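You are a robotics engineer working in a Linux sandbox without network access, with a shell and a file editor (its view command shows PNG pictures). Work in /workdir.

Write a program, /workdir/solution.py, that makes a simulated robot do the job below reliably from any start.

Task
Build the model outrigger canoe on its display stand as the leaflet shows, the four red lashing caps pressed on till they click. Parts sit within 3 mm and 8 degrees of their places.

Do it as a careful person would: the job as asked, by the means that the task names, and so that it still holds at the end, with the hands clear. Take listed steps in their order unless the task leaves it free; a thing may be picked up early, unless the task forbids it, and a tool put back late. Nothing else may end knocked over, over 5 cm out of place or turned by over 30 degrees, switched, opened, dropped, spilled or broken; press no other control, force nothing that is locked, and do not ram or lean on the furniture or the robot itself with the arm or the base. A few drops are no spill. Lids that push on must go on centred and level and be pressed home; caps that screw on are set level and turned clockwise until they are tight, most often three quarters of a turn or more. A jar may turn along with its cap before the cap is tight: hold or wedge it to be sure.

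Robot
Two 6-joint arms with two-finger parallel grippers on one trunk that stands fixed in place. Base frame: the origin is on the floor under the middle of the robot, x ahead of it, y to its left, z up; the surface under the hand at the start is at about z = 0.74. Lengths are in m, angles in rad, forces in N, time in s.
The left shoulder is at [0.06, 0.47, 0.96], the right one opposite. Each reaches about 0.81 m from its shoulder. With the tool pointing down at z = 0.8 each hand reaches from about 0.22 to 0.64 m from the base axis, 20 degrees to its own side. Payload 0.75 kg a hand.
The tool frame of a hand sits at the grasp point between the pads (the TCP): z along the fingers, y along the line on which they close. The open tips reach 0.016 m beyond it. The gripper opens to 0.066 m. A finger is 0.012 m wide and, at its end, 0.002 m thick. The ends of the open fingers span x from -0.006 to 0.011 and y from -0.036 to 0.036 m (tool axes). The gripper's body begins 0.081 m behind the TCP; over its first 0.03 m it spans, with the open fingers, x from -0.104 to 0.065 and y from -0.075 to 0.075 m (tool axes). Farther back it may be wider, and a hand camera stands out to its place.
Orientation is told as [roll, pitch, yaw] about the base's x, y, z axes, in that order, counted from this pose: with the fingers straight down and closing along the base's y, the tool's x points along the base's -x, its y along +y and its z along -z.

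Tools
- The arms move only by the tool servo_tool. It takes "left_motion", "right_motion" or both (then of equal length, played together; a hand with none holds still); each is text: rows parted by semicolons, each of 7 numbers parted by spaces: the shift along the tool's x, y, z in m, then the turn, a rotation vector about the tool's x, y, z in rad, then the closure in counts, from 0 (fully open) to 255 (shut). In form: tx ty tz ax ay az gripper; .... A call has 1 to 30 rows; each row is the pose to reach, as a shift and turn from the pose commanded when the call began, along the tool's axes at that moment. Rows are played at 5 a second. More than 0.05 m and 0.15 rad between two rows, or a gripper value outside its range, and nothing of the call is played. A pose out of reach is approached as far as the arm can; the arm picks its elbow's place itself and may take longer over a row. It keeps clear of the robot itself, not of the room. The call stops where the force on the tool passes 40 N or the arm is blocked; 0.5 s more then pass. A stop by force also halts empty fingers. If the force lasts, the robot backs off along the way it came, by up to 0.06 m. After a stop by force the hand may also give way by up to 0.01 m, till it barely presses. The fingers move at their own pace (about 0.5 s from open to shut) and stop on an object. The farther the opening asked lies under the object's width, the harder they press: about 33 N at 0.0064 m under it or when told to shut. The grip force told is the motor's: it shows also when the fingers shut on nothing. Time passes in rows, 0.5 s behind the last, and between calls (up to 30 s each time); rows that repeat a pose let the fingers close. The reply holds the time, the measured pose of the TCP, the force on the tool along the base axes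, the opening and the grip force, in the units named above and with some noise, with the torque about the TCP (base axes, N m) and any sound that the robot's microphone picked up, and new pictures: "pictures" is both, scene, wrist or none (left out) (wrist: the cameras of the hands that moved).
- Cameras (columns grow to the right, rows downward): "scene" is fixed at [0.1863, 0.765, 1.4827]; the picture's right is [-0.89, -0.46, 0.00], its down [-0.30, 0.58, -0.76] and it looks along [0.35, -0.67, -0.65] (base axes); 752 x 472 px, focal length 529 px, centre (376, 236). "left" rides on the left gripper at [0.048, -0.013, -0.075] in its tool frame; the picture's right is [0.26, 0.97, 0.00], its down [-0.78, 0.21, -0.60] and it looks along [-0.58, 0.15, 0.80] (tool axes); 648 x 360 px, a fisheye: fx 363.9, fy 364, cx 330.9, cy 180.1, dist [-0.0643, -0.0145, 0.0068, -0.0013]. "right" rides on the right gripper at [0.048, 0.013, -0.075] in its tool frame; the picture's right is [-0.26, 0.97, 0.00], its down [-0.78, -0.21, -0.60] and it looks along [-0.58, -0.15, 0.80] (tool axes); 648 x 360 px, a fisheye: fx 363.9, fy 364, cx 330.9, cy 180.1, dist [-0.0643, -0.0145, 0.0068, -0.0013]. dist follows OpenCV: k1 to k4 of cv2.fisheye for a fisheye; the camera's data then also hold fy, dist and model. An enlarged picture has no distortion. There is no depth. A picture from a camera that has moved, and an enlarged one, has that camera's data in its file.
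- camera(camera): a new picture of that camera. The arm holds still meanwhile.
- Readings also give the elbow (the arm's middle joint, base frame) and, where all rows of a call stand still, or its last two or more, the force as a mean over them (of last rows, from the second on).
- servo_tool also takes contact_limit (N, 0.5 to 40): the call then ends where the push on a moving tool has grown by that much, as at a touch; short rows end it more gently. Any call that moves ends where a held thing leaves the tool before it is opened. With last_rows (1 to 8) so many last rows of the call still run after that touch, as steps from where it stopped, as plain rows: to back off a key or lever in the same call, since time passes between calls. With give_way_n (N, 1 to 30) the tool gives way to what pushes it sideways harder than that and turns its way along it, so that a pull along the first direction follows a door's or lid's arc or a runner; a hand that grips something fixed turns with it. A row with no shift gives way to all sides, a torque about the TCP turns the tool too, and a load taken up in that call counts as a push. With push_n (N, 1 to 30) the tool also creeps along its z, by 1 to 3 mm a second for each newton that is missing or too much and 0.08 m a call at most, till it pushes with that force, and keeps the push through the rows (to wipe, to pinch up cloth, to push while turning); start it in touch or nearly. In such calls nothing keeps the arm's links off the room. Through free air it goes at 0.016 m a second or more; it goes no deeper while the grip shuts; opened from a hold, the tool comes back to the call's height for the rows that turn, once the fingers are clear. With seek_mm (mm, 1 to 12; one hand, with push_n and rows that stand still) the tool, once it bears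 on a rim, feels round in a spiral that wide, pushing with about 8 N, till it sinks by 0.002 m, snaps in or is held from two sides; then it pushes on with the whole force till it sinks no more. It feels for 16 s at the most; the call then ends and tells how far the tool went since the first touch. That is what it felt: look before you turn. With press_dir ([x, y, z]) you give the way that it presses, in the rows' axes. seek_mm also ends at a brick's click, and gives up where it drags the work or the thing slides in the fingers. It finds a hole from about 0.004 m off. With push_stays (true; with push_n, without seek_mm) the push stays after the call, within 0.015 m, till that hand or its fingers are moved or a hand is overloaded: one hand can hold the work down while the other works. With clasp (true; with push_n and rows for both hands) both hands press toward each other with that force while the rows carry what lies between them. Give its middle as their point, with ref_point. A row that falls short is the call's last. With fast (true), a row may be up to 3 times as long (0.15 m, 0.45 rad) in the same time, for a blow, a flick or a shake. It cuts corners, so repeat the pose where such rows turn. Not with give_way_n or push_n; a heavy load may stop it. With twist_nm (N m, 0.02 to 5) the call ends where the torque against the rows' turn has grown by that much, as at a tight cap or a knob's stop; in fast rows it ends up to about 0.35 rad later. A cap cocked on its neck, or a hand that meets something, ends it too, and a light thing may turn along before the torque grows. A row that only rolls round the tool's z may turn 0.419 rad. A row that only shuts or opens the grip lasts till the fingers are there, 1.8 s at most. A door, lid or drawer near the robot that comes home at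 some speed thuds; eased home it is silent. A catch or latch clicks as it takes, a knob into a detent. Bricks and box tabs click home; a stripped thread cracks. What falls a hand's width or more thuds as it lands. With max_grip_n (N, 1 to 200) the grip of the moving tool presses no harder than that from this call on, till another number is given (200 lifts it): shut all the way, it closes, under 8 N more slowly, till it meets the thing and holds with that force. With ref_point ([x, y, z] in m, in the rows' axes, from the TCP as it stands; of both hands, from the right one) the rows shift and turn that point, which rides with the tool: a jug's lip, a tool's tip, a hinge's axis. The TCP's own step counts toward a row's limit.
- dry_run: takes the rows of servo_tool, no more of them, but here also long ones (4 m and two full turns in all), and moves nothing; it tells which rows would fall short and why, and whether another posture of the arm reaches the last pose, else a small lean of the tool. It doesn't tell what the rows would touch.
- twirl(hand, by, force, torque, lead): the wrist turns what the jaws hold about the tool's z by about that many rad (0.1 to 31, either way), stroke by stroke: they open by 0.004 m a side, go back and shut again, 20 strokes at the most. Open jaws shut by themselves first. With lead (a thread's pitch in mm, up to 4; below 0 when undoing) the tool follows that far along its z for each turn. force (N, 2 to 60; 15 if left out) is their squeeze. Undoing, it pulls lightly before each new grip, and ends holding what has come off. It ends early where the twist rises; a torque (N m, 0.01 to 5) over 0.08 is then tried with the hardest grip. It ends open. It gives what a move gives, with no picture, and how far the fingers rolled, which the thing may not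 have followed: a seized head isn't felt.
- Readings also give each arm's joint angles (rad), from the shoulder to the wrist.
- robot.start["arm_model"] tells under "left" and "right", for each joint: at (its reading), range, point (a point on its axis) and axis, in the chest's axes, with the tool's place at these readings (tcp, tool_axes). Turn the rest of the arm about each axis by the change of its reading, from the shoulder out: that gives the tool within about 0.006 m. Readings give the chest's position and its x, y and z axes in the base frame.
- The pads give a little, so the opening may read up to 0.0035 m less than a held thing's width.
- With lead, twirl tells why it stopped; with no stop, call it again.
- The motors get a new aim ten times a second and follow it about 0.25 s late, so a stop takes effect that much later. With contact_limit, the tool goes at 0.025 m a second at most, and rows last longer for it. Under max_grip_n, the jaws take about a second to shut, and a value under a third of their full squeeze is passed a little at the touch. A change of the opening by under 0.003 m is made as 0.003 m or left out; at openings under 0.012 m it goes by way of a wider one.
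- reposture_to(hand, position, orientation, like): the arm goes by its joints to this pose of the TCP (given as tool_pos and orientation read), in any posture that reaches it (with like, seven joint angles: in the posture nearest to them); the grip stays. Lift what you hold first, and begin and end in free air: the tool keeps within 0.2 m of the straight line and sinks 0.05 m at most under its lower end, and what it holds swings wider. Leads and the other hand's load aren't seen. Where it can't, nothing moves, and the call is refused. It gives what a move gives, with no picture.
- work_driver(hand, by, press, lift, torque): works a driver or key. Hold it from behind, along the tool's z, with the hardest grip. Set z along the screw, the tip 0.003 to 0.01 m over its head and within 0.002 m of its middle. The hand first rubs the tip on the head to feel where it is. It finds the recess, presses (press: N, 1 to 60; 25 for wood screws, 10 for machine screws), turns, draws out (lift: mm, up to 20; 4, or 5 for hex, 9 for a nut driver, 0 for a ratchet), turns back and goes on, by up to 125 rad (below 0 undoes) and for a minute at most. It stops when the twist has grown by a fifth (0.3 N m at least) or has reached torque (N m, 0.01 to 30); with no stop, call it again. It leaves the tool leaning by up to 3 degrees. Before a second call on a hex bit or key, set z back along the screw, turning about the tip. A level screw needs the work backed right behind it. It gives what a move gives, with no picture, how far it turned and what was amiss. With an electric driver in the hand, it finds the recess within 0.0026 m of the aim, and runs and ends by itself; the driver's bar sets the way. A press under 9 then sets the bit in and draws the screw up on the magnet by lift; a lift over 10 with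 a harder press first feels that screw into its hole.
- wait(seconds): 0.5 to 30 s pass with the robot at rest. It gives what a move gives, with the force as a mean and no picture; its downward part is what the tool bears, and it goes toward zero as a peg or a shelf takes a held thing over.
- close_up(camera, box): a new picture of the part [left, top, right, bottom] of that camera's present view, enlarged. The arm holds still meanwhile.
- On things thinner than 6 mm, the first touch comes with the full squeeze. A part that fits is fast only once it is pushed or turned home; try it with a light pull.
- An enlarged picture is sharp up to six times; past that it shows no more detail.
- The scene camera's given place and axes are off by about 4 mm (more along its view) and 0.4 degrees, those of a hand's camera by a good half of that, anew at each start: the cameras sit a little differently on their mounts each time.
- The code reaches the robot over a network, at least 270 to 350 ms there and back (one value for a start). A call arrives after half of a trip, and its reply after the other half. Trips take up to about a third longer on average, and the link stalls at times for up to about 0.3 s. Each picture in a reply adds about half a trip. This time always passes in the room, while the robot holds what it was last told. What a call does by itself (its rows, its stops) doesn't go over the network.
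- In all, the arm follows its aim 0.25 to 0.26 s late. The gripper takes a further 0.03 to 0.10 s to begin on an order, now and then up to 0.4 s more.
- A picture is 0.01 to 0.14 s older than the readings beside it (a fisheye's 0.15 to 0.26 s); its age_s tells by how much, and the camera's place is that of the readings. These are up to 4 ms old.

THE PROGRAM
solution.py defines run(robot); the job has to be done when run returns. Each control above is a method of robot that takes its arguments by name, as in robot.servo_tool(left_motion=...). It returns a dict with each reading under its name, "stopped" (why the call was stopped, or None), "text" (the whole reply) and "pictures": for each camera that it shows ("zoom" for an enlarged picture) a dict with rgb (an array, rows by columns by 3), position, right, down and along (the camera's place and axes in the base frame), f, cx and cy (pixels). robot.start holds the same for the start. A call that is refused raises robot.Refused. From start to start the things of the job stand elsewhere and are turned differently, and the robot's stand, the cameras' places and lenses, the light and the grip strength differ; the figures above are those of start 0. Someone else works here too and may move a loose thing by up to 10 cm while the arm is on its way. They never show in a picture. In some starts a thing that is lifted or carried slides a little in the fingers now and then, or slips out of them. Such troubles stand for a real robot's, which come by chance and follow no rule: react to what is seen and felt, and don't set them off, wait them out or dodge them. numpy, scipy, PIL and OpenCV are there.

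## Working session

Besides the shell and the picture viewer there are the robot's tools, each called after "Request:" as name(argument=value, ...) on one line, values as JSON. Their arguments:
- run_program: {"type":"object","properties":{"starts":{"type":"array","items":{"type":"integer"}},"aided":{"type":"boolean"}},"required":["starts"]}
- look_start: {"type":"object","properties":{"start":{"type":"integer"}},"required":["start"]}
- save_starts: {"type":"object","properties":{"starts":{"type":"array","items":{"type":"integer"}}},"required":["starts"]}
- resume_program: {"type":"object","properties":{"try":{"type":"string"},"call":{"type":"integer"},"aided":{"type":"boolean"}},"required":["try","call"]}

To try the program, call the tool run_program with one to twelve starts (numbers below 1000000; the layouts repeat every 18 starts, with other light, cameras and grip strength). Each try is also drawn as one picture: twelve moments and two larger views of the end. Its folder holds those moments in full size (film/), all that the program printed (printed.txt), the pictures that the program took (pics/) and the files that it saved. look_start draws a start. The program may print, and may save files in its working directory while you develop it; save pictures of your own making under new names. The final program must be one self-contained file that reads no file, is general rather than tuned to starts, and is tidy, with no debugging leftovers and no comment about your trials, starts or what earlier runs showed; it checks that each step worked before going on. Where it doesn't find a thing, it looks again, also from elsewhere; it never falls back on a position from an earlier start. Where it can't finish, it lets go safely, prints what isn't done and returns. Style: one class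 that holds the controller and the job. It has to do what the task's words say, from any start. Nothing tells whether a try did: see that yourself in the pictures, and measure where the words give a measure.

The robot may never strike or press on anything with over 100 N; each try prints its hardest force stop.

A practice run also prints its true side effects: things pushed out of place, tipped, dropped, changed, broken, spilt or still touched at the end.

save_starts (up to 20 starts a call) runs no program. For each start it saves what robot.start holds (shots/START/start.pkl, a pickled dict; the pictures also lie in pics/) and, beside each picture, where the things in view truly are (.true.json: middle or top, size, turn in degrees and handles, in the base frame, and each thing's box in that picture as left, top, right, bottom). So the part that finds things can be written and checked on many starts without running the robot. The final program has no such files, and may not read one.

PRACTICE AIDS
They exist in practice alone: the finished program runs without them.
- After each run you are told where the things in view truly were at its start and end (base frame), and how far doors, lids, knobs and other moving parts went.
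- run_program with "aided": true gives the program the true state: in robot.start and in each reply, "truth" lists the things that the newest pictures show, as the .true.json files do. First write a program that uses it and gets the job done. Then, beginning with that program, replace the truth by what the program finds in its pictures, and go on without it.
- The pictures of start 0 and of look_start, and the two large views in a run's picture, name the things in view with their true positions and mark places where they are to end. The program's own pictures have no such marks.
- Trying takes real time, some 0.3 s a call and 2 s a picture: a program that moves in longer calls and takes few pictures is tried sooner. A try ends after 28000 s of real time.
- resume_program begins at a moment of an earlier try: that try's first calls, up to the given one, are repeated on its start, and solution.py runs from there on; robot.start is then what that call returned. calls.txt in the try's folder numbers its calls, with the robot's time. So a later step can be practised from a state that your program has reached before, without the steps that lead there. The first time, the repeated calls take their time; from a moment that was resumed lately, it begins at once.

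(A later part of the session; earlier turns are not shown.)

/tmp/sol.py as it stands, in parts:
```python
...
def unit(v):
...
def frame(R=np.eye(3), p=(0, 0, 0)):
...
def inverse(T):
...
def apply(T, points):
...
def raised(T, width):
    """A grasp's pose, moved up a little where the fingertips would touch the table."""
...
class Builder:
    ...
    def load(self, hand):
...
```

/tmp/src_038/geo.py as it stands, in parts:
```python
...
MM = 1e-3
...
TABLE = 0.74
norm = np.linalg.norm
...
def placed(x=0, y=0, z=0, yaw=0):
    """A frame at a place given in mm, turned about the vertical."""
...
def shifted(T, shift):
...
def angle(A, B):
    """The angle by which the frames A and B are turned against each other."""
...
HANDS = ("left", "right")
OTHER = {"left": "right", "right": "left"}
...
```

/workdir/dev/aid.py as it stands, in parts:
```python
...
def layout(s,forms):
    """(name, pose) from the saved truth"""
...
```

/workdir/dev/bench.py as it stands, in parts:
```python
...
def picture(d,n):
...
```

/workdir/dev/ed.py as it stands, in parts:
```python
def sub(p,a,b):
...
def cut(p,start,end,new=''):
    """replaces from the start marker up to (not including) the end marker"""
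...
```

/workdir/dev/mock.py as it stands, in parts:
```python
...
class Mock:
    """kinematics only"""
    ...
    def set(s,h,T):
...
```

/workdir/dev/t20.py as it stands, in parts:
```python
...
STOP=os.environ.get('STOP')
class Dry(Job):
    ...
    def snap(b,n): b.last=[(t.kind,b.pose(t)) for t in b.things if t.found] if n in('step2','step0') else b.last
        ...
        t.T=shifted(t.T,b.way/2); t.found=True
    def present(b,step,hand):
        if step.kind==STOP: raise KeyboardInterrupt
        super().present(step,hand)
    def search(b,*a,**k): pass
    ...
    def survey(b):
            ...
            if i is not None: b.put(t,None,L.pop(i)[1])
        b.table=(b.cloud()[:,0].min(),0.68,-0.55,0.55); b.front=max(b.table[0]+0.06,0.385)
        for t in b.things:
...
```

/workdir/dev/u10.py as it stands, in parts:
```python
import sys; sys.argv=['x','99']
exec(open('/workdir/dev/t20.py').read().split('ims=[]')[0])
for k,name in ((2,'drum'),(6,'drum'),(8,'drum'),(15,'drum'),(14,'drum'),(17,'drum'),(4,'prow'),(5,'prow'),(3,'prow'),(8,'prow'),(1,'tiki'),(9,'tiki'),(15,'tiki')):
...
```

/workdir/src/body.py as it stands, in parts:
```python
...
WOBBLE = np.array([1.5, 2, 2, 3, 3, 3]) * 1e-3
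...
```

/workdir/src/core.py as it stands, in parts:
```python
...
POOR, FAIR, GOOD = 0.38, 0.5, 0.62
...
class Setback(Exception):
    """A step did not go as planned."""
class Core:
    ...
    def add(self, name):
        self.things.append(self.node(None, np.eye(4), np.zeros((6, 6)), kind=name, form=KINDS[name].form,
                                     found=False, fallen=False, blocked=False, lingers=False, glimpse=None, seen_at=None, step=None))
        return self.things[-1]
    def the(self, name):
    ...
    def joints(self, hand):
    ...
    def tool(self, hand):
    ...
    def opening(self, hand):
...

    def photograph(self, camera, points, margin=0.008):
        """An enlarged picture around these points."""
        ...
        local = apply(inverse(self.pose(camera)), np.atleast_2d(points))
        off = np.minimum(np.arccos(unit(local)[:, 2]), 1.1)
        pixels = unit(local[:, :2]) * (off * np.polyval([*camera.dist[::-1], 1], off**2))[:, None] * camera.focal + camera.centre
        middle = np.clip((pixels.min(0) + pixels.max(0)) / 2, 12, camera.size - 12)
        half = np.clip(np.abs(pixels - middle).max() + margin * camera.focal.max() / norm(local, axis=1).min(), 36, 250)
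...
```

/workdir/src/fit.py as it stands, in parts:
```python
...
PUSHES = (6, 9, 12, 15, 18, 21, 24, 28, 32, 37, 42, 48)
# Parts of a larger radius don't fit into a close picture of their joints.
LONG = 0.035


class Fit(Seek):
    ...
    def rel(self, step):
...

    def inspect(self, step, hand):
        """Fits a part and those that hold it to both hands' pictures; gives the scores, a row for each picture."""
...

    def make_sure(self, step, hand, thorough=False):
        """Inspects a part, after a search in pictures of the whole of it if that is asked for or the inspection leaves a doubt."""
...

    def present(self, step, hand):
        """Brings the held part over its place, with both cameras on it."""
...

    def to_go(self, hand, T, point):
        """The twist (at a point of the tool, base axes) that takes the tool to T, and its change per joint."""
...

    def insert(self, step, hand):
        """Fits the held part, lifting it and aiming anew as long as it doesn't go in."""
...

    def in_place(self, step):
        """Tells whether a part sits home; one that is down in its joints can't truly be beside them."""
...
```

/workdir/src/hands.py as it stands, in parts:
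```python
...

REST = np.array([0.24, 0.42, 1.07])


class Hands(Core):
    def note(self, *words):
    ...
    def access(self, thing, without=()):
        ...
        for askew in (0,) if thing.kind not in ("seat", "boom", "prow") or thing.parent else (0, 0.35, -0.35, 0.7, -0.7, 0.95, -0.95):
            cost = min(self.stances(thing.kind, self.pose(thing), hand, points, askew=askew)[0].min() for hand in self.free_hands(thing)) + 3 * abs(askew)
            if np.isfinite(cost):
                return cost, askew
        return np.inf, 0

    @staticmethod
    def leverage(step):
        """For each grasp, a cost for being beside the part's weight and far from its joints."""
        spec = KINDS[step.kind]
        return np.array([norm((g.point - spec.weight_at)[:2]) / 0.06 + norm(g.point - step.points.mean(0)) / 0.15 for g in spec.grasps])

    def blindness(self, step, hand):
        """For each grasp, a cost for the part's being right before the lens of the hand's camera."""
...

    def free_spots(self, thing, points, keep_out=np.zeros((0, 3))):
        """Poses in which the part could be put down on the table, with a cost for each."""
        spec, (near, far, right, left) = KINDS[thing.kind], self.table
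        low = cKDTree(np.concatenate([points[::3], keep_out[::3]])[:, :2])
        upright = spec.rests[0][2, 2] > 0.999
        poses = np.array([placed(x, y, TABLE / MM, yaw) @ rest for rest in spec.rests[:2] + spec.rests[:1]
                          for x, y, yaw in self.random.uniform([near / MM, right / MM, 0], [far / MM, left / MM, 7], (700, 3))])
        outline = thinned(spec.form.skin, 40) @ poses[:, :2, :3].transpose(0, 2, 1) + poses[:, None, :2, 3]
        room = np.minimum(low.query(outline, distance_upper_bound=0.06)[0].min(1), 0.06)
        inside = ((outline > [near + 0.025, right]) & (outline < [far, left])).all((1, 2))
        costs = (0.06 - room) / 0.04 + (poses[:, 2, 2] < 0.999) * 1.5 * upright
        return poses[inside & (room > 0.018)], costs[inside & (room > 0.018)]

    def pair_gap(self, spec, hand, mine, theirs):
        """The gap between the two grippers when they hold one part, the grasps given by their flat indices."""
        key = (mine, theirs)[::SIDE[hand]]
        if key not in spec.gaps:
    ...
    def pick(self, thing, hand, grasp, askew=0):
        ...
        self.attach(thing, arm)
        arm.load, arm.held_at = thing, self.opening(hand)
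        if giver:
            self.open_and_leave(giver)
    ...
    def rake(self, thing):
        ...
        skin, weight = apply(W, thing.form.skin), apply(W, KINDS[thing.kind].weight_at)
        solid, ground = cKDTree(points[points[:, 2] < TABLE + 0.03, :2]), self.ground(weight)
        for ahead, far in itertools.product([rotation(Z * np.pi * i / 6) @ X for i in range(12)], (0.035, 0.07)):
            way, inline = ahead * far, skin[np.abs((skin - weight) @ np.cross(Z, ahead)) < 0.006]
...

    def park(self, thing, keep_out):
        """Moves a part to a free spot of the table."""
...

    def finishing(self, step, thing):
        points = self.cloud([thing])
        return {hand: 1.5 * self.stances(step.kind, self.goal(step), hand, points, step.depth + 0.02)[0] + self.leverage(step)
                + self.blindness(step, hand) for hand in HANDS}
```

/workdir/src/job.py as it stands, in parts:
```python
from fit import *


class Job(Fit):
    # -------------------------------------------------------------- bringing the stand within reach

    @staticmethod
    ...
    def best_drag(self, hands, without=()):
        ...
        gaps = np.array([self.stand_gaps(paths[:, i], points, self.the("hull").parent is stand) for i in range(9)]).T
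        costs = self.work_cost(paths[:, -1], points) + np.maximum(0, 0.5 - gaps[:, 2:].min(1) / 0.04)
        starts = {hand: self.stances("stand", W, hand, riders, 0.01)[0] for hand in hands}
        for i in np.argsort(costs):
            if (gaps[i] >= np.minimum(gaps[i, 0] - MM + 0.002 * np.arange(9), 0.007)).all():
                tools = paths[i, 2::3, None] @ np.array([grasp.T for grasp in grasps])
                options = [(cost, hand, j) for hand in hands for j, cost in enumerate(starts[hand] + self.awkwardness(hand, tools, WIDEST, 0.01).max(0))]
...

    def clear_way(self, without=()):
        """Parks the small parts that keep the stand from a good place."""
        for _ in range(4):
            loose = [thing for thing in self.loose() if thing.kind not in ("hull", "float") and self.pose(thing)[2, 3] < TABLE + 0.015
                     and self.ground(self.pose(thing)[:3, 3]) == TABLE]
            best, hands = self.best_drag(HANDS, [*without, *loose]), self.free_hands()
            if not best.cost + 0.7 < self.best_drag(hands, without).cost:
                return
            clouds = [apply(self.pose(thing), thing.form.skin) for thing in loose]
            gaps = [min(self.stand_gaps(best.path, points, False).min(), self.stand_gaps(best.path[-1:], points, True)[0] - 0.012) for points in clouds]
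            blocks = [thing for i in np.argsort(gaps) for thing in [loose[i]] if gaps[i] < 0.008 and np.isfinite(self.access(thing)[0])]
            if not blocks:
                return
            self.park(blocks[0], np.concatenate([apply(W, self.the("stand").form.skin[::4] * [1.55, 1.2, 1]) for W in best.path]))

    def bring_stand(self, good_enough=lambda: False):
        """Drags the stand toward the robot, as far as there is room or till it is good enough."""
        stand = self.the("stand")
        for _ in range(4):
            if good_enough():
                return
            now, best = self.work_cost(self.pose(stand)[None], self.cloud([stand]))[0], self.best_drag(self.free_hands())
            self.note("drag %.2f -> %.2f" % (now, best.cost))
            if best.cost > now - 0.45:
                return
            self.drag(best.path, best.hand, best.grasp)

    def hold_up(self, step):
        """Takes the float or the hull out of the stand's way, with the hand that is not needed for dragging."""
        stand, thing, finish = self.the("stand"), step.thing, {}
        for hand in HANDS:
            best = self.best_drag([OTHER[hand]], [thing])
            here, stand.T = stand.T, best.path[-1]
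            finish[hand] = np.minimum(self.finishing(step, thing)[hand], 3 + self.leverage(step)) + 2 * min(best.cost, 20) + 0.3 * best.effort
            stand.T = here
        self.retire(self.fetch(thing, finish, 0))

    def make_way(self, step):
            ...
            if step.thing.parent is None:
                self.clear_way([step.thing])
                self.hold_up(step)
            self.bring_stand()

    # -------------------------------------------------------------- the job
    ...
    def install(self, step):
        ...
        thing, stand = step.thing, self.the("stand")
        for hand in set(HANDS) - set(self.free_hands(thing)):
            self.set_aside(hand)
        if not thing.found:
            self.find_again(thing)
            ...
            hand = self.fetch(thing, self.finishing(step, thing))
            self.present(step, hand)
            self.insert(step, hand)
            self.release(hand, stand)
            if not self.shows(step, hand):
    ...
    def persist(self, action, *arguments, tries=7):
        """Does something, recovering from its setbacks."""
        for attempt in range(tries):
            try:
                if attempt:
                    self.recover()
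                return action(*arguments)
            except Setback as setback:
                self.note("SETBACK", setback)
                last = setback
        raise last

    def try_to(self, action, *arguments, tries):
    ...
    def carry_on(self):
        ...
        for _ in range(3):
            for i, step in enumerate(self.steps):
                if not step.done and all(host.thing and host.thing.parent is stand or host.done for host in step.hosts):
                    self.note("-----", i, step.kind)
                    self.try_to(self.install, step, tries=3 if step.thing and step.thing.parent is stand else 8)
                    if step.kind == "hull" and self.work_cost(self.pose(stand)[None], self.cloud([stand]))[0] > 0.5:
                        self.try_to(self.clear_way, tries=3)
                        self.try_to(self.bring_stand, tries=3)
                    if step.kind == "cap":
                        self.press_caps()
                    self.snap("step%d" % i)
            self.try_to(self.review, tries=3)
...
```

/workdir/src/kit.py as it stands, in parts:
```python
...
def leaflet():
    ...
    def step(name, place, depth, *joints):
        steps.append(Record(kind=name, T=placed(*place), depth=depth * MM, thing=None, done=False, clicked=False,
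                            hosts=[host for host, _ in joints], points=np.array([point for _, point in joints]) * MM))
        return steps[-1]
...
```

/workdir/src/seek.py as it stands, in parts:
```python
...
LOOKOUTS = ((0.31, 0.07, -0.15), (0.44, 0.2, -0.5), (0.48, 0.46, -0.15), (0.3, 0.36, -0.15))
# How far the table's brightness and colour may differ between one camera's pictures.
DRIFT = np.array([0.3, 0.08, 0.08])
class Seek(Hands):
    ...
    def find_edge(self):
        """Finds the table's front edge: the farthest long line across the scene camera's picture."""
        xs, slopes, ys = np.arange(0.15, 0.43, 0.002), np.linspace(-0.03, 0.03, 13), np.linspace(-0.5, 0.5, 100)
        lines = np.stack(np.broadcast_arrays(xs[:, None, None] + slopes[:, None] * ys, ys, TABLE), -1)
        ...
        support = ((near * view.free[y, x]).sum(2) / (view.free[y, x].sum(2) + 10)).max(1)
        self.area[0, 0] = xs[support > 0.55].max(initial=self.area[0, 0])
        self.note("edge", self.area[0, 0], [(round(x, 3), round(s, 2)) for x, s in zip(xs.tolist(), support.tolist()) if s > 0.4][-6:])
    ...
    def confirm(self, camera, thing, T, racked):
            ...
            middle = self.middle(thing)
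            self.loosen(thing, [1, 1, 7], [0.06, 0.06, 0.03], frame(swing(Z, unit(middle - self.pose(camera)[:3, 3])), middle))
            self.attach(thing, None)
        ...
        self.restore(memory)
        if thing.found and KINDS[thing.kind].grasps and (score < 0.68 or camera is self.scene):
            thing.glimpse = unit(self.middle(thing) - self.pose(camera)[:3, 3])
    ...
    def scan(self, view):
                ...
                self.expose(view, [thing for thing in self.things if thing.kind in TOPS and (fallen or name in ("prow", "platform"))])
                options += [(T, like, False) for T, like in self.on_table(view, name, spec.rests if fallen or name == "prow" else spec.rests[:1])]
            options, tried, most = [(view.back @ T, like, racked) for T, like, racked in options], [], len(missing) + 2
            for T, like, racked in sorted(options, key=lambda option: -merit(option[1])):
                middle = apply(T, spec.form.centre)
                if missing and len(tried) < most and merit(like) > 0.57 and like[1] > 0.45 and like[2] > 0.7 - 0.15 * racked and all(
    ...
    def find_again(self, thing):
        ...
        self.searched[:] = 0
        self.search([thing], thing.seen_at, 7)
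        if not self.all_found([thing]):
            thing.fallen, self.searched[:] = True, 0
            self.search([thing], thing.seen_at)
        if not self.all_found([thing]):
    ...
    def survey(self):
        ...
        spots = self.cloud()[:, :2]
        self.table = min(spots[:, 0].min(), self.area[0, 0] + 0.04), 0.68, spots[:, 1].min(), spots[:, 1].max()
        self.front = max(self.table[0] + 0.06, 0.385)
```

```bash
cd /workdir; export OMP_NUM_THREADS=1 OPENBLAS_NUM_THREADS=1; export PYTHONPATH=$PYTHONPATH:/workdir/dev; python - <<'E'
from ed import *
cut('src/hands.py','    def blindness(','    def free_spots(','''    def blind(self, step, hand, T, width):
        """Tells whether the single joint of a long part that is held at T is hidden from that hand's own camera."""
        form, camera = KINDS[step.kind].form, self.arms[hand].camera
        if form.radius < LONG or len(step.points) > 1:
            return False
        back = inverse(camera.T)
        points = apply(back @ T, thinned((form.skin + 0.7 * MM * form.normals)[norm(form.skin - step.points[0], axis=1) < 0.012], 40))
        covers = [(form, back @ T, -0.2 * MM), *[(finger, back @ frame(p=Y * side * width / 2), MM) for side, finger in FINGERS.items()]]
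        pixels = self.pixels(camera, points)
        share = len(unhidden(points, np.nonzero(((pixels > 0) & (pixels < camera.size)).all(1))[0], covers)) / len(points)
        return share if getattr(self,'dbg',0) else share < 0.15

    def blindness(self, step, hand):
        """For each grasp, a cost for the part's being right before the lens of the hand's camera, or its joint out of sight."""
        spec = KINDS[step.kind]
        gaps = cKDTree(spec.form.skin).query([apply(grasp.T, self.arms[hand].camera.T[:3, 3]) for grasp in spec.grasps])[0]
        return 3 * np.clip(2 - gaps / 0.023, 0, 1) + [1.2 * self.blind(step, hand, inverse(grasp.T), grasp.width) for grasp in spec.grasps]

''')
sub('src/fit.py','''# Parts of a larger radius don't fit into a close picture of their joints.
LONG = 0.035
''','')
sub('src/hands.py','''REST = np.array([0.24, 0.42, 1.07])
''','''REST = np.array([0.24, 0.42, 1.07])
# Parts of a larger radius don't fit into a close picture of their joints.
LONG = 0.035
''')
sub('src/core.py','''    def photograph(self, camera, points, margin=0.008):''','''    @staticmethod
    def pixels(camera, points):
        """Where a camera's plain picture shows these points of its own frame."""
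        off = np.minimum(np.arccos(unit(points)[:, 2]), 1.1)
        return unit(points[:, :2]) * (off * np.polyval([*camera.dist[::-1], 1], off**2))[:, None] * camera.focal + camera.centre

    def photograph(self, camera, points, margin=0.008):''')
sub('src/core.py','''        off = np.minimum(np.arccos(unit(local)[:, 2]), 1.1)
        pixels = unit(local[:, :2]) * (off * np.polyval([*camera.dist[::-1], 1], off**2))[:, None] * camera.focal + camera.centre
''','''        pixels = self.pixels(camera, local)
''')
E
cd dev; python - <<'E'
import os; os.chdir('/tmp')
from mock import *
from job import *
b=Job(Mock(3)); b.dbg=1
for s in b.steps:
    sp=KINDS[s.kind]
    if sp.form.radius>=LONG and len(s.points)==1:
        print(s.kind,round(sp.form.radius,3),len(sp.grasps))
        seen={}
        for g in sp.grasps:
            seen.setdefault((tuple((g.point*1e3).round().astype(int).tolist()),tuple(g.T[:3,1].round(1).tolist())),[]).append('%d:%d'%(round(np.degrees(np.arctan2(g.T[:3,2]@np.cross(g.T[:3,1],Z),-g.T[2,2]))),100*b.blind(s,'right',inverse(g.T),g.width)))
        for k,v in list(seen.items())[:8]:
            if s.kind in('small_sail','paddle','stern'): print('  ',k,' '.join(v))
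E
grep -n "plan" ../runs/039_start27/log.txt | tail -4; for r in ../runs/039_*; do awk '/-----/{k=$5} /plan/{if(k~/sail|paddle|stern|prow/ && $NF=="None") print k,$0}' $r/log.txt | cut -c1-100; done | sort | awk '{$2="";$3="";print}' | head -50
```

```text
prow 0.041 196
stern 0.052 163
   ((8, 0, 14), (0.0, 1.0, 0.0)) 120:77 108:75 96:75 84:75 72:60 60:57 48:52 36:40 24:32 12:20 0:0 -12:0 -24:0 -36:0 -48:0 -60:0 -72:27 -84:35 -96:52 -108:57 -120:60
   ((8, 0, 14), (-0.0, -1.0, -0.0)) -120:57 -108:55 -96:45 -84:27 -72:22 -60:12 -48:0 -36:0 -24:0 -12:0 0:0 12:20 24:35 36:45 48:57 60:62 72:67 84:82 96:82 108:82 120:87
   ((20, 0, 36), (0.0, 1.0, 0.0)) 120:67 108:52 96:10 84:0 72:0 60:0 48:0 36:0 24:0 12:0 0:0 -12:0 -24:0 -36:0 -48:0 -60:0 -72:15 -84:30 -96:45 -108:57 -120:57
   ((20, 0, 36), (-0.0, -1.0, -0.0)) -120:50 -108:40 -96:27 -84:20 -72:12 -60:0 -48:0 -36:0 -24:0 -12:0 0:0 12:12 24:30 36:37 48:47 60:22 72:0 84:0 96:0 108:0 120:0
   ((26, 0, 62), (0.0, 1.0, 0.0)) 120:12 108:0 96:0 84:0 72:0 60:0 48:0 36:0 24:0 12:0 0:0 -12:0 -24:0 -36:0 -48:0 -60:0 -72:10 -84:20 -96:22 -108:40 -120:57
   ((26, 0, 62), (-0.0, -1.0, -0.0)) -120:0 -108:0 -96:0 -84:15 -72:0 -60:0 -48:0 -36:0 -24:0 -12:0 0:0 12:7 24:25 36:17 48:0 60:0 72:0 84:0 96:0 108:0 120:0
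   ((21, 0, 38), (1.0, 0.0, -0.3)) -30:0 -42:12 -54:42 -66:55 -78:60 -90:62 -102:62 -114:72 -126:72 138:67 126:32 114:2 102:0 90:0 78:0 66:0 54:0 42:5 30:40
   ((21, 0, 38), (-1.0, -0.0, 0.3)) 30:25 42:2 54:0 66:0 78:0 90:0 102:0 114:0 126:25 -126:42 -114:42 -102:42 -90:37 -78:32 -66:22 -54:17 -42:0 -30:0
paddle 0.055 169
   ((0, 0, 88), (0.0, 1.0, 0.0)) 120:0 108:0 96:0 84:0 72:0 60:0 48:0 36:0 24:0 12:68 0:68 -12:68 -24:0 -36:0 -48:0 -60:0 -72:0 -84:0 -96:0 -108:0 -120:0
   ((0, 0, 88), (-0.0, -1.0, -0.0)) -120:0 -108:0 -96:0 -84:0 -72:0 -60:0 -48:0 -36:0 -24:0 -12:64 0:68 12:68 24:0 36:0 48:0 60:0 72:0 84:0 96:0 108:0 120:0
   ((0, 0, 50), (0.0, 1.0, 0.0)) 120:52 108:20 96:0 84:0 72:0 60:0 48:20 36:60 24:68 12:68 0:68 -12:60 -24:8 -36:0 -48:0 -60:0 -72:0 -84:0 -96:0 -108:0 -120:0
   ((0, 0, 50), (-0.7, 0.7, 0.0)) 120:56 108:16 96:0 84:0 72:0 60:4 48:28 -48:0 -60:0 -72:0 -84:0 -96:0 -108:0 -120:0
   ((0, 0, 50), (-1.0, 0.0, 0.0)) 120:52 108:16 96:0 84:0 72:0 60:4 48:24 -48:0 -60:0 -72:0 -84:0 -96:0 -108:0 -120:0
   ((0, 0, 50), (-0.7, -0.7, 0.0)) 120:56 108:12 96:0 84:0 72:0 60:0 48:32 -48:0 -60:0 -72:0 -84:0 -96:0 -108:0 -120:0
   ((0, 0, 50), (-0.0, -1.0, -0.0)) -120:0 -108:0 -96:0 -84:0 -72:0 -60:0 -48:0 -36:0 -24:4 -12:48 0:68 12:68 24:68 36:60 48:24 60:0 72:0 84:0 96:0 108:12 120:44
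   ((0, 0, 50), (0.7, -0.7, -0.0)) -120:0 -108:0 -96:0 -84:0 -72:0 -60:0 -48:0 48:28 60:0 72:0 84:0 96:0 108:16 120:48
paddle 0.055 169
   ((0, 0, 88), (0.0, 1.0, 0.0)) 120:0 108:0 96:0 84:0 72:0 60:0 48:0 36:0 24:0 12:68 0:68 -12:68 -24:0 -36:0 -48:0 -60:0 -72:0 -84:0 -96:0 -108:0 -120:0
   ((0, 0, 88), (-0.0, -1.0, -0.0)) -120:0 -108:0 -96:0 -84:0 -72:0 -60:0 -48:0 -36:0 -24:0 -12:64 0:68 12:68 24:0 36:0 48:0 60:0 72:0 84:0 96:0 108:0 120:0
   ((0, 0, 50), (0.0, 1.0, 0.0)) 120:52 108:20 96:0 84:0 72:0 60:0 48:20 36:60 24:68 12:68 0:68 -12:60 -24:8 -36:0 -48:0 -60:0 -72:0 -84:0 -96:0 -108:0 -120:0
   ((0, 0, 50), (-0.7, 0.7, 0.0)) 120:56 108:16 96:0 84:0 72:0 60:4 48:28 -48:0 -60:0 -72:0 -84:0 -96:0 -108:0 -120:0
   ((0, 0, 50), (-1.0, 0.0, 0.0)) 120:52 108:16 96:0 84:0 72:0 60:4 48:24 -48:0 -60:0 -72:0 -84:0 -96:0 -108:0 -120:0
   ((0, 0, 50), (-0.7, -0.7, 0.0)) 120:56 108:12 96:0 84:0 72:0 60:0 48:32 -48:0 -60:0 -72:0 -84:0 -96:0 -108:0 -120:0
   ((0, 0, 50), (-0.0, -1.0, -0.0)) -120:0 -108:0 -96:0 -84:0 -72:0 -60:0 -48:0 -36:0 -24:4 -12:48 0:68 12:68 24:68 36:60 48:24 60:0 72:0 84:0 96:0 108:12 120:44
   ((0, 0, 50), (0.7, -0.7, -0.0)) -120:0 -108:0 -96:0 -84:0 -72:0 -60:0 -48:0 48:28 60:0 72:0 84:0 96:0 108:16 120:48
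large_sail 0.139 145
small_sail 0.106 184
   ((0, 0, 72), (0.0, 1.0, 0.0)) 120:0 108:0 96:0 84:0 72:0 60:0 48:0 36:0 24:28 -84:4 -96:12 -108:24 -120:24
   ((0, 0, 72), (-0.0, -1.0, -0.0)) -120:28 -108:16 -96:16 -84:4 -72:4 -60:0 -48:12 72:0 84:0 96:0 108:0 120:0
   ((0, 0, 102), (0.0, 1.0, 0.0)) 120:0 108:0 96:0 84:0 72:0 60:0 48:0 36:0 24:0 12:32 0:52 -84:0 -96:0 -108:0 -120:0
   ((0, 0, 102), (-0.0, -1.0, -0.0)) -120:0 -108:0 -96:0 -84:0 -72:0 -60:0 -48:0 -36:0 -24:0 72:0 84:0 96:0 108:0 120:0
   ((0, 0, 137), (0.0, 1.0, 0.0)) 120:0 108:0 96:0 84:0 72:0 60:0 48:0 36:0 24:0 12:0 0:48 -12:44 -24:0 -60:0 -72:0 -84:0 -96:0 -108:0 -120:0
   ((0, 0, 137), (-0.0, -1.0, -0.0)) -120:0 -108:0 -96:0 -84:0 -72:0 -60:0 -48:0 -36:0 -24:0 -12:32 0:32 12:0 60:0 72:0 84:0 96:0 108:0 120:0
   ((0, 0, 37), (0.0, 1.0, 0.0)) 120:76 108:68 96:68 84:68 72:68 60:68 48:68 -84:24 -96:24 -108:24 -120:28
   ((0, 0, 37), (-0.7, 0.7, 0.0)) 120:60 108:60 96:60 84:60 72:60 60:60 48:60 -84:44 -96:44 -108:48 -120:48
1590:[3496 4813s] plan 5.38 right [  0.   0. 137.] [-0.951  0.    -0.309] None
1638:[3597 4919s] plan 5.55 right [  0.   0. 137.] [-0.995  0.    -0.105] None
1686:[3697 5020s] plan 5.55 right [  0.   0. 137.] [-0.995  0.    -0.105] None
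1734:[3802 5127s] plan 5.56 right [  0.   0. 137.] [-0.995  0.    -0.105] None
large_sail   plan 1.38 left [ 0. 0. 125.] [ 0.407 0. -0.914] None
large_sail   plan 1.38 left [ 0. 0. 125.] [ 0.407 0. -0.914] None
large_sail   plan 1.38 left [ 0. 0. 125.] [ 0.407 0. -0.914] None
large_sail   plan 1.45 left [ 0. 0. 125.] [ 0.407 0. -0.914] None
large_sail   plan 1.38 left [ 0. 0. 125.] [ 0.407 0. -0.914] None
large_sail   plan 1.38 left [ 0. 0. 125.] [ 0.407 0. -0.914] None
large_sail   plan 1.45 left [ 0. 0. 125.] [ 0.407 0. -0.914] None
paddle   plan 1.08 left [ 0. 0. 88.] [ 0.588 0. -0.809] None
paddle   plan 0.33 left [ 0. 0. 50.] [ 0. 0. -1.] None
paddle   plan 4.35 left [ 0. 0. 88.] [ 0.588 0. -0.809] None
paddle   plan 0.39 left [ 0. 0. 50.] [ 0.208 0. -0.978] None
paddle   plan 0.72 right [ 0. 0. 88.] [ 0.407 0. -0.914] None
paddle   plan 2.16 left [ 0. 0. 88.] [ 0.588 0. -0.809] None
paddle   plan 1.08 left [ 0. 0. 88.] [ 0.588 0. -0.809] None
paddle   plan 0.33 left [ 0. 0. 50.] [ 0. 0. -1.] None
paddle   plan 0.33 left [ 0. 0. 50.] [ 0. 0. -1.] None
paddle   plan 0.33 left [ 0. 0. 50.] [ 0. 0. -1.] None
paddle   plan 1.08 left [ 0. 0. 88.] [ 0.588 0. -0.809] None
paddle   plan 3.54 left [ 0. 0. 88.] [ 0.588 0. -0.809] None
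paddle   plan 0.33 left [ 0. 0. 50.] [ 0. 0. -1.] None
paddle   plan 0.33 left [ 0. 0. 50.] [ 0. 0. -1.] None
prow   plan 0.96 left [-52. 0. 22.] [ 0. 0. -1.] None
prow   plan 1.29 left [-6. 0. 8.] [ 0. 0. -1.] None
prow   plan 1.29 left [-6. 0. 8.] [ 0. 0. -1.] None
prow   plan 0.99 left [-52. 0. 22.] [ 0.208 0. -0.978] None
prow   plan 0.01 right [ 0. 0. 37.] [ 0. 0.995 -0.105] None
prow   plan 0.96 left [-52. 0. 22.] [ 0. 0. -1.] None
prow   plan 0.96 left [-52. 0. 22.] [ 0. 0. -1.] None
small_sail   plan 1.23 right [ 0. 0. 137.] [-0.208 0. -0.978] None
small_sail   plan 1.23 right [ 0. 0. 137.] [-0.208 0. -0.978] None
small_sail   plan 1.20 right [ 0. 0. 137.] [ 0. 0. -1.] None
small_sail   plan 0.99 right [ 0. 0. 102.] [ 0. 0. -1.] None
small_sail   plan 1.34 right [ 0. 0. 137.] [-0.407 0. -0.914] None
small_sail   plan 1.33 right [ 0. 0. 137.] [-0.407 0. -0.914] None
small_sail   plan 1.33 right [ 0. 0. 137.] [-0.407 0. -0.914] None
small_sail   plan 1.33 right [ 0. 0. 137.] [-0.407 0. -0.914] None
small_sail   plan 1.33 right [ 0. 0. 137.] [-0.407 0. -0.914] None
small_sail   plan 1.33 right [ 0. 0. 137.] [-0.407 0. -0.914] None
small_sail   plan 1.33 right [ 0. 0. 137.] [-0.407 0. -0.914] None
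small_sail   plan 1.33 right [ 0. 0. 137.] [-0.407 0. -0.914] None
small_sail   plan 1.33 right [ 0. 0. 137.] [-0.407 0. -0.914] None
small_sail   plan 1.33 right [ 0. 0. 137.] [-0.407 0. -0.914] None
small_sail   plan 1.33 right [ 0. 0. 137.] [-0.407 0. -0.914] None
small_sail   plan 5.02 right [ 0. 0. 137.] [-0.866 0. -0.5 ] None
small_sail   plan 5.02 right [ 0. 0. 137.] [-0.866 0. -0.5 ] None
small_sail   plan 5.02 right [ 0. 0. 137.] [-0.866 0. -0.5 ] None
small_sail   plan 5.03 right [ 0. 0. 137.] [-0.866 0. -0.5 ] None
small_sail   plan 5.02 right [ 0. 0. 137.] [-0.866 0. -0.5 ] None
small_sail   plan 5.01 right [ 0. 0. 137.] [-0.866 0. -0.5 ] None
small_sail   plan 5.01 right [ 0. 0. 137.] [-0.866 0. -0.5 ] None
```

```bash
cd /workdir; export OMP_NUM_THREADS=1 OPENBLAS_NUM_THREADS=1; export PYTHONPATH=$PYTHONPATH:/workdir/dev; python - <<'E'
from ed import *
sub('src/hands.py','''        share = len(unhidden(points, np.nonzero(((pixels > 0) & (pixels < camera.size)).all(1))[0], covers)) / len(points)
        return share if getattr(self,'dbg',0) else share < 0.15
''','''        return len(unhidden(points, np.nonzero(((pixels > 0) & (pixels < camera.size)).all(1))[0], covers)) < 0.15 * len(points)
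''')
cut('src/fit.py','    def inspect(','    def make_sure(','''    def unseen(self, step, hand):
        return self.arms[hand].load is step.thing and self.blind(step, hand, step.thing.T, self.opening(hand))

    def inspect(self, step, hand):
        """Fits a part and those that hold it to both hands' pictures; gives the scores, a row for each picture."""
        things = [step.thing, *{id(host): host.thing for host in step.hosts}.values()]
        fingers = self.fingers(self.arms[hand]) if self.arms[hand].load else []
        points = np.concatenate([apply(self.pose(step.thing), step.points), apply(shifted(self.goal(step), Z * step.depth), step.points)])
        scores = np.full((2, len(things)), np.nan)
        for row, side, first in zip(scores, (hand, OTHER[hand]), (int(self.unseen(step, hand)), 0)):
            row[first:] = self.look(self.arms[side].camera, things[first:] + fingers, points, 0.035)[:len(things) - first]
        self.note("  insp", *scores.round(2), "rel", self.rel(step))
        return scores

''')
cut('src/fit.py','    def present(','    def to_go(','''    def present(self, step, hand, views):
        """Brings the held part over its place, and has the other hand's camera see it there from so many sides."""
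        rays, good = [], 0
        for _ in range(3 + views):
            if not good:
                self.hover_turn(step, hand)
                self.carry(hand, shifted(self.goal(step), Z * (step.depth + 0.02)))
                self.loosen_grip(hand)
                self.stir(step, 0.4, 0.002)
            rays = [*[0.6 * ray for ray in rays], self.watch(step, hand, rays)]
            scores = self.make_sure(step, hand, not good and step.thing.form.radius > LONG)
            if (scores[:, 1:] < POOR).all():
                self.stir(step, 5, 0.03)
                scores = self.make_sure(step, hand)
            if (scores[:, 1:] < POOR).all():
                self.lose(self.the("stand"), "the stand is not where it was")
            good = good + 1 if scores[1, 0] > FAIR and not (scores < POOR).any() and angle(self.tool(hand), self.above(step, 0)) < 0.15 else 0
            if good == views:
                return
        if not (scores[:, 0] > FAIR).any():
            self.set_aside(hand)
            raise Setback("the %s can't be made out in the hand" % step.kind)

''')
cut('src/fit.py','    def insert(','    def in_place(','''    def insert(self, step, hand, attempt):
        """Aims the held part at its joints and lowers it; tells whether it is home."""
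        grasp, heard, wary = self.arms[hand].grasp, self.clicks, attempt < 2
        for height in (0.009, 0.0045):
            self.slide(hand, self.above(step, step.depth + height), 0.05)
        scores = self.make_sure(step, hand)
        if (scores[:, 0] < POOR).all() or wary and (scores[1] < POOR).any():
            return False
        spin = 0.5 * MM / max(norm(step.points[0] - step.points[-1]) / 2, 0.02)
        self.trim(hand, self.above(step, step.depth - 0.5 * MM), apply(step.thing.T, step.points.mean(0)), 0.015, spin)
        home = self.lower(step, hand, () if wary and norm(grasp.point - step.points.mean(0)) > 0.035 else (1, 1.8, 2.6)[:attempt + 1])
        self.loosen_grip(hand)
        self.stir(step, 0.4, 0.002)
        scores = self.make_sure(step, hand)
        if 1.6 * MM < self.height(step) < step.depth - 3 * MM:
            home = self.lower(step, hand, ())
        elif self.height(step) > 1.6 * MM:
            home = False
        step.clicked = self.clicks > heard
        doubtful = wary and ((scores[1, 1:] < POOR).all() or norm(self.misses(step)[:, :2], axis=1).max() > 3.2 * MM)
        return step.clicked or not doubtful and (home or self.sunk_to(step, hand) < 1.6 * MM)

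    def fit(self, step, hand):
        """Fits the held part; as long as it doesn't go in, it is lifted and looked at afresh."""
        arm = self.arms[hand]
        for _ in range(3):
            self.present(step, hand, 1 + (step.attempts > 0 or self.unseen(step, hand)))
            step.attempts += 1
            if self.insert(step, hand, step.attempts - 1):
                return
            self.slide(hand, shifted(self.tool(hand), Z * max(step.depth + 0.014 - self.height(step), 0)), 0.04, learn=False)
            self.stir(step, 1, 0.004)
            self.covariance[arm.wobble_at, arm.wobble_at] += np.diag(WOBBLE) ** 2
        step.failures.append((hand, inverse(step.thing.T)))
        raise Setback("the %s did not go in" % step.kind)

''')
sub('src/kit.py','''thing=None, done=False, clicked=False,
''','''thing=None, done=False, clicked=False, attempts=0, failures=[],
''')
cut('src/hands.py','    def park(','\0' if 0 else '    def finishing(','''    def parking(self, thing, keep_out):
        """For each hand and grasp, the cost of putting a part down on a free spot of the table."""
        spec = KINDS[thing.kind]
        spots, costs = self.free_spots(thing, self.cloud([thing]), keep_out)
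        tools = raised(spots[np.argsort(costs)[:80], None, None] @ spec.tools, spec.widths)
        if len(tools) < 3:
            raise Setback("no place to put the %s down" % thing.kind)
        return {hand: np.sort(self.awkwardness(hand, tools, spec.widths).min(2), 0)[:3].mean(0) for hand in HANDS}

    def park(self, thing, keep_out):
        """Moves a part to a free spot of the table."""
        self.note("park", thing.kind)
        self.set_aside(self.fetch(thing, self.parking(thing, keep_out)), keep_out)

    @staticmethod
    def distrust(step, hand):
        """For each grasp, a cost for its being like one with which the part did not go in."""
        tools = KINDS[step.kind].tools
        return sum(3 * (norm(tools[..., :3, :] - T[:3], axis=(-2, -1)).min(1) < 0.6) for side, T in step.failures if side == hand)

''')
sub('src/hands.py','''                + self.blindness(step, hand) for hand in HANDS}''','''                + self.blindness(step, hand) + self.distrust(step, hand) for hand in HANDS}''')
sub('src/hands.py','''            cost = min(self.stances(thing.kind, self.pose(thing), hand, points, askew=askew)[0].min() for hand in self.free_hands(thing)) + 3 * abs(askew)
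            if np.isfinite(cost):
                return cost, askew
''','''            cost = min([self.stances(thing.kind, self.pose(thing), hand, points, askew=askew)[0].min() for hand in self.free_hands(thing)], default=np.inf)
            if np.isfinite(cost):
                return cost + 3 * abs(askew), askew
''')
sub('src/hands.py','''        solid, ground = cKDTree(points[points[:, 2] < TABLE + 0.03, :2]), self.ground(weight)
''','''        ground = self.ground(weight)
        solid = cKDTree(points[np.abs(points[:, 2] - ground - 0.016) < 0.014, :2])
''')
cut('src/hands.py','    def free_spots(','    def pair_gap(','''    def free_spots(self, thing, points, keep_out=np.zeros((0, 3))):
        """Poses in which the part could be put down on the table, with a cost for each."""
        spec, (near, far, right, left) = KINDS[thing.kind], self.table
        low = cKDTree(np.concatenate([points[::3], keep_out[::3]])[:, :2])
        upright = spec.rests[0][2, 2] > 0.999
        for count in (700, 4000):
            poses = np.array([placed(x, y, TABLE / MM, yaw) @ rest for rest in spec.rests[:2] + spec.rests[:1]
                              for x, y, yaw in self.random.uniform([near / MM, right / MM, 0], [far / MM, left / MM, 7], (count, 3))])
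            outline = thinned(spec.form.skin, 40) @ poses[:, :2, :3].transpose(0, 2, 1) + poses[:, None, :2, 3]
            room = np.minimum(low.query(outline, distance_upper_bound=0.06)[0].min(1), 0.06)
            free = ((outline > [near + 0.025, right]) & (outline < [far, left])).all((1, 2)) & (room > 0.018)
            if free.sum() > 40:
                break
        return poses[free], ((0.06 - room) / 0.04 + (poses[:, 2, 2] < 0.999) * 1.5 * upright)[free]

''')
sub('src/seek.py','''        self.table = min(spots[:, 0].min(), self.area[0, 0] + 0.04), 0.68, spots[:, 1].min(), spots[:, 1].max()
''','''        self.back = max(self.area[0, 0] + DEPTH, 0.69)
        self.table = min(spots[:, 0].min(), self.area[0, 0] + 0.04), min(self.back - 0.03, 0.68), spots[:, 1].min(initial=-0.5), spots[:, 1].max(initial=0.5)
''')
sub('src/seek.py','''# How far the table's brightness''','''# The leaflet stands this far behind the table's front edge.
DEPTH = 0.45
# How far the table's brightness''')
# the free-pose search
sub('src/seek.py','''                options += [(T, like, False) for T, like in self.on_table(view, name, spec.rests if fallen or name == "prow" else spec.rests[:1])]
''','''                options += [(T, like, False) for T, like in self.on_table(view, name, spec.rests if fallen or name == "prow" else spec.rests[:1])]
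            if any(thing.propped for thing in missing):
                options += [(T, like, False) for T, like in self.on_table(view, name, [], 20000)]
''')
sub('src/seek.py','''            self.loosen(thing, [1, 1, 7], [0.06, 0.06, 0.03], frame(''','''            self.loosen(thing, [1, 1, 7 + 8 * thing.propped], [0.06 + 0.06 * thing.propped] * 2 + [0.03], frame(''')
sub('src/seek.py','''(score < 0.68 or camera is self.scene):''','''(score < 0.68 or camera is self.scene or thing.propped):''')
sub('src/seek.py','''        self.search([thing], thing.seen_at, 7)
        if not self.all_found([thing]):
            thing.fallen, self.searched[:] = True, 0
''','''        self.search([thing], thing.seen_at, 4 if thing.fallen else 7)
        if not self.all_found([thing]):
            thing.fallen, thing.propped, self.searched[:] = True, thing.kind != "stand", 0
''')
sub('src/core.py','''found=False, fallen=False, blocked=False,''','''found=False, fallen=False, propped=False, blocked=False,''')
sub('src/hands.py','''        arm.load, arm.held_at = thing, self.opening(hand)
''','''        arm.load, arm.held_at, thing.propped = thing, self.opening(hand), False
''')
# the job
sub('src/job.py','''        costs = self.work_cost(paths[:, -1], points) + np.maximum(0, 0.5 - gaps[:, 2:].min(1) / 0.04)
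''','''        reach = paths[..., 0, 3] + np.abs(paths[..., 0, :2]) @ TOPS["stand"][:2]
        costs = self.work_cost(paths[:, -1], points) + np.maximum(0, 0.5 - gaps[:, 2:].min(1) / 0.04)
''')
sub('src/job.py','''            if (gaps[i] >= np.minimum(gaps[i, 0] - MM + 0.002 * np.arange(9), 0.007)).all():
''','''            if (gaps[i] >= np.minimum(gaps[i, 0] - MM + 0.002 * np.arange(9), 0.007)).all() and reach[i].max() < max(self.back - 0.01, reach[i, 0] + MM):
''')
cut('src/job.py','    def clear_way(','    def bring_stand(','''    def clear_way(self, without=()):
        """Parks the small parts that keep the stand from a good place, as far as there is room for them."""
        stuck, board = [], self.the("stand").form.skin[::4]
        for _ in range(6):
            loose = [thing for thing in self.loose() if thing.kind not in ("hull", "float") and not any(thing is other for other in stuck)
                     and self.pose(thing)[2, 3] < TABLE + 0.015 and self.ground(self.pose(thing)[:3, 3]) == TABLE]
            best = self.best_drag(HANDS, [*without, *loose])
            if not best.cost + 0.7 < self.best_drag(HANDS, without).cost:
                return
            clouds = [apply(self.pose(thing), thing.form.skin) for thing in loose]
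            gaps = [min(self.stand_gaps(best.path, points, False).min(), self.stand_gaps(best.path[-1:], points, True)[0] - 0.012) for points in clouds]
            blocks = [thing for i in np.argsort(gaps) for thing in [loose[i]] if gaps[i] < 0.008 and np.isfinite(self.access(thing)[0])]
            if not blocks:
                return
            keep_out = np.concatenate([*[apply(W, board * 1.1) for W in best.path], apply(best.path[-1], board * [1.55, 1.2, 1])])
            if len(self.free_spots(blocks[0], self.cloud(blocks[:1]), keep_out)[0]) < 10:
                stuck.append(blocks[0])
            else:
                self.park(blocks[0], keep_out)

    def empty_hands(self, but=None):
        for hand, arm in self.arms.items():
            if arm.load and arm.load is not but:
                self.set_aside(hand)

    def make_lane(self, without=()):
        """Clears the stand's way as well as can be done, and leaves the hands empty."""
        def attempt():
            self.empty_hands()
            self.clear_way(without)

        self.try_to(attempt, tries=3)
        self.recover()
        self.empty_hands()

''')
sub('src/job.py','''                self.clear_way([step.thing])
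                self.hold_up(step)
            self.bring_stand()
''','''                self.make_lane([step.thing])
                self.hold_up(step)
            self.bring_stand()

    def bring_canoe(self):
        """Drags the stand on with the hull and the float on it, if it does not yet suit the work."""
        stand = self.the("stand")
        if self.work_cost(self.pose(stand)[None], self.cloud([stand]))[0] > 0.5:
            self.make_lane()
            self.bring_stand()
''')
sub('src/job.py','''        for hand in set(HANDS) - set(self.free_hands(thing)):
            self.set_aside(hand)
''','''        self.empty_hands(thing)
''')
sub('src/job.py','''            self.present(step, hand)
            self.insert(step, hand)
''','''            self.fit(step, hand)
''')
sub('src/job.py','''            except Setback as setback:
                self.note("SETBACK", setback)
                last = setback
        raise last
''','''            except (Setback, ValueError, LookupError) as setback:
                self.note("SETBACK", repr(setback))
                last = setback
        raise Setback(last)
''')
sub('src/job.py','''            for i, step in enumerate(self.steps):
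                if not step.done and all(host.thing and host.thing.parent is stand or host.done for host in step.hosts):
                    self.note("-----", i, step.kind)
''','''            for step in self.steps:
                if not step.done and all(host.thing and host.thing.parent is stand or host.done for host in step.hosts):
                    self.note("-----", [other is step for other in self.steps].index(True), step.kind)
''')
sub('src/job.py','''                    if step.kind == "hull" and self.work_cost(self.pose(stand)[None], self.cloud([stand]))[0] > 0.5:
                        self.try_to(self.clear_way, tries=3)
                        self.try_to(self.bring_stand, tries=3)
''','''                    if step.kind == "hull" and step.done:
                        self.try_to(self.bring_canoe, tries=3)
''')
sub('src/job.py','''self.snap("step%d" % i)''','''self.snap("step%d" % [other is step for other in self.steps].index(True))''')
sub('src/job.py','''        for attempt in range(tries):
            try:
''','''        for attempt in range(tries):
            if self.reading["t"] > PATIENCE:
                raise TimeoutError("the job takes too long")
            try:
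''')
sub('src/job.py','''    except Setback as setback:
        print(setback)
    finally:''','''    except (Setback, TimeoutError) as reason:
        print(reason)
    finally:''')
sub('src/job.py','''from fit import *

''','''from fit import *

# After so many seconds nothing new is begun.
PATIENCE = 5500

''')
sub('dev/t20.py','''b.table=(b.cloud()[:,0].min(),0.68,-0.55,0.55);''','''b.back=max(0.69,b.cloud()[:,0].min()+0.41); b.table=(b.cloud()[:,0].min(),min(0.68,b.back-0.03),-0.52,0.52);''')
sub('dev/t20.py','''    def present(b,step,hand):
        if step.kind==STOP: raise KeyboardInterrupt
        super().present(step,hand)''','''    def present(b,step,hand,v):
        if step.kind==STOP: raise KeyboardInterrupt
        if v>1: b.out.append('blind '+step.kind)
        super().present(step,hand,v)''')
E
grep -n "class Record" -A6 src/geo.py; grep -h "edge" runs/03[89]*/log.txt | cut -c1-160
cd dev; (python t20.py 15,5,3,6,2,17,8,9,10 > /tmp/ta.txt 2>&1 &) ; timeout 570 python t20.py 0,1,4,7,11,12,13,14,16 > /tmp/tb.txt 2>&1; cat /tmp/ta.txt /tmp/tb.txt
```

```text
[7 12s] edge 0.30000000000000016 [(0.294, 0.64), (0.296, 0.72), (0.298, 0.71), (0.3, 0.62), (0.302, 0.55), (0.304, 0.45)]
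[8 19s] edge 0.21 [(0.208, 0.75), (0.21, 0.52), (0.212, 0.42), (0.32, 0.41), (0.322, 0.47), (0.324, 0.44)]
[7 13s] edge 0.2520000000000001 [(0.244, 0.43), (0.246, 0.41), (0.248, 0.56), (0.25, 0.78), (0.252, 0.7), (0.254, 0.42)]
[7 12s] edge 0.30200000000000016 [(0.292, 0.52), (0.294, 0.76), (0.296, 0.71), (0.298, 0.68), (0.3, 0.88), (0.302, 0.7)]
[7 12s] edge 0.3420000000000002 [(0.17, 0.43), (0.336, 0.56), (0.338, 0.67), (0.34, 0.67), (0.342, 0.57), (0.344, 0.47)]
[7 14s] edge 0.24600000000000008 [(0.24, 0.71), (0.242, 0.76), (0.244, 0.8), (0.246, 0.63), (0.248, 0.48), (0.25, 0.4)]
[7 14s] edge 0.2500000000000001 [(0.242, 0.64), (0.244, 0.74), (0.246, 0.8), (0.248, 0.81), (0.25, 0.68), (0.252, 0.47)]
[7 13s] edge 0.24800000000000008 [(0.24, 0.62), (0.242, 0.7), (0.244, 0.67), (0.246, 0.79), (0.248, 0.64), (0.25, 0.47)]
[7 13s] edge 0.21 [(0.166, 0.44), (0.168, 0.73), (0.17, 0.79), (0.172, 0.56), (0.298, 0.41), (0.3, 0.46)]
[7 14s] edge 0.2500000000000001 [(0.25, 0.58), (0.252, 0.47), (0.254, 0.46), (0.256, 0.46), (0.258, 0.45), (0.26, 0.42)]
[7 12s] edge 0.3540000000000002 [(0.346, 0.49), (0.348, 0.7), (0.35, 0.72), (0.352, 0.77), (0.354, 0.67), (0.356, 0.42)]
[7 12s] edge 0.2660000000000001 [(0.256, 0.68), (0.258, 0.7), (0.26, 0.76), (0.262, 0.78), (0.264, 0.79), (0.266, 0.55)]
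[8 18s] edge 0.24200000000000008 [(0.234, 0.61), (0.236, 0.71), (0.238, 0.79), (0.24, 0.75), (0.242, 0.68), (0.244, 0.42)]
[7 13s] edge 0.2660000000000001 [(0.258, 0.73), (0.26, 0.72), (0.262, 0.75), (0.264, 0.85), (0.266, 0.74), (0.268, 0.46)]
[7 14s] edge 0.30200000000000016 [(0.294, 0.46), (0.296, 0.54), (0.298, 0.71), (0.3, 0.86), (0.302, 0.8), (0.304, 0.51)]
[7 12s] edge 0.30600000000000016 [(0.172, 0.77), (0.174, 0.62), (0.176, 0.42), (0.304, 0.55), (0.306, 0.75), (0.308, 0.47)]
no way to take the prow
no way to take the prow
no way to take the prow
15 87s sim 1012 [385.   8.] -90 undone 1 seat 3.16 R|boom 3.88 H|park large_sail|drum 2.18 H|SETBACK Setback('no way to take the prow')|stern 3.50 H|blind paddle|large_sail 3.99 H|small_sail 3.85 H
0 51s sim 1053 [395.  12.] -90 undone 0 seat 2.67 R|boom 2.53 H|prow 6.48 H|prow 4.25 H|blind prow|stern 3.42 H|blind paddle|blind large_sail|small_sail 4.64 H
found no stern
found no large_sail
found no stern
found no large_sail
found no stern
found no large_sail
1 45s sim 1035 [458.  30.] -90 undone 2 seat 6.35 H|seat 3.58 R|boom 2.96 H|blind prow|SETBACK Setback('found no stern')|paddle 3.97 H|SETBACK Setback('found no large_sail')|small_sail 5.64 H|blind small_sail
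4 50s sim 1046 [385.  -4.] -90 undone 0 park cap|park boom|boom 2.60 H|prow 6.12 H|prow 3.60 H|stern 3.39 H|blind paddle|small_sail 3.89 H
7 50s sim 1038 [398.  13.] -90 undone 0 park seat|park cap|boom 3.11 H|prow 6.42 H|prow 3.79 H|stern 3.47 H|blind paddle|small_sail 3.91 H
11 45s sim 1020 [385.  -7.] 90 undone 0 boom 2.62 H|prow 4.19 H|paddle 3.61 H|large_sail 4.15 H
12 43s sim 1024 [398. -21.] -90 undone 0 park seat|prow 6.14 H|prow 3.59 H|stern 3.54 H|paddle 3.80 H|small_sail 3.86 H
13 46s sim 973 [407. -18.] 90 undone 0 park boom|prow 4.11 H|paddle 3.65 H|large_sail 4.19 H
14 50s sim 979 [385.  36.] -90 undone 0 boom 2.82 H|prow 5.88 H|prow 3.67 H|stern 3.46 H|blind paddle|small_sail 3.88 H
16 51s sim 1064 [385. -40.] -90 undone 0 park cap|park seat|prow 8.19 R|askew prow -0.7|prow 4.27 H|stern 3.74 H|paddle 5.41 H|blind paddle|small_sail 3.85 H
```

```bash
cd /workdir; export OMP_NUM_THREADS=1 OPENBLAS_NUM_THREADS=1; export PYTHONPATH=$PYTHONPATH:/workdir/dev; python - <<'E'
from ed import *
sub('src/seek.py','np.arange(0.15, 0.43, 0.002)','np.arange(0.225, 0.43, 0.002)')
sub('src/seek.py','''xs[support > 0.55].max(initial=self.area[0, 0])''','''xs[support > np.clip(0.85 * support.max(), 0.3, 0.55)].max(initial=self.area[0, 0])''')
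sub('src/seek.py','''        self.table = min(spots[:, 0].min(), self.area[0, 0] + 0.04), min(self.back - 0.03, 0.68), spots[:, 1].min(initial=-0.5), spots[:, 1].max(initial=0.5)
''','''        near = spots[:, 0].min() + np.clip(self.area[0, 0] + 0.04 - spots[:, 0].min(), -0.06, 0)
        self.table = near, min(self.back - 0.03, 0.68), spots[:, 1].min(initial=-0.5), spots[:, 1].max(initial=0.5)
''')
E
cat /tmp/ta.txt; grep -n "Record" src/geo.py | head -3; cd dev; python - <<'E'
import pickle,glob,numpy as np
from aid import *
from job import *
for d in sorted(glob.glob('/workdir/runs/03[89]*')):
    L=pickle.load(open(d+'/layout.pkl','rb')); e=[l for l in open(d+'/log.txt') if ' edge ' in l][0].split()[3]
    print(d[-11:],round(float(e),3),round(min(apply(W,KINDS[k].form.skin)[:,0].min() for k,W,f in L if f),3),end=' | ')
E
```

```text
no way to take the prow
no way to take the prow
no way to take the prow
15 87s sim 1012 [385.   8.] -90 undone 1 seat 3.16 R|boom 3.88 H|park large_sail|drum 2.18 H|SETBACK Setback('no way to take the prow')|stern 3.50 H|blind paddle|large_sail 3.99 H|small_sail 3.85 H
4:from types import SimpleNamespace as Record
038_start39 0.3 0.299 | 038_start42 0.21 0.255 | 038_start43 0.252 0.299 | 038_start44 0.302 0.336 | 038_start45 0.342 0.38 | 038_start49 0.246 0.254 | 038_start50 0.25 0.29 | 038_start53 0.248 0.275 | 039_start21 0.21 0.298 | 039_start24 0.25 0.251 | 039_start27 0.354 0.378 | 039_start33 0.266 0.262 | 039_start34 0.242 0.266 | 039_start35 0.266 0.279 | 039_start38 0.302 0.316 | 039_start41 0.306 0.334 | 
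```

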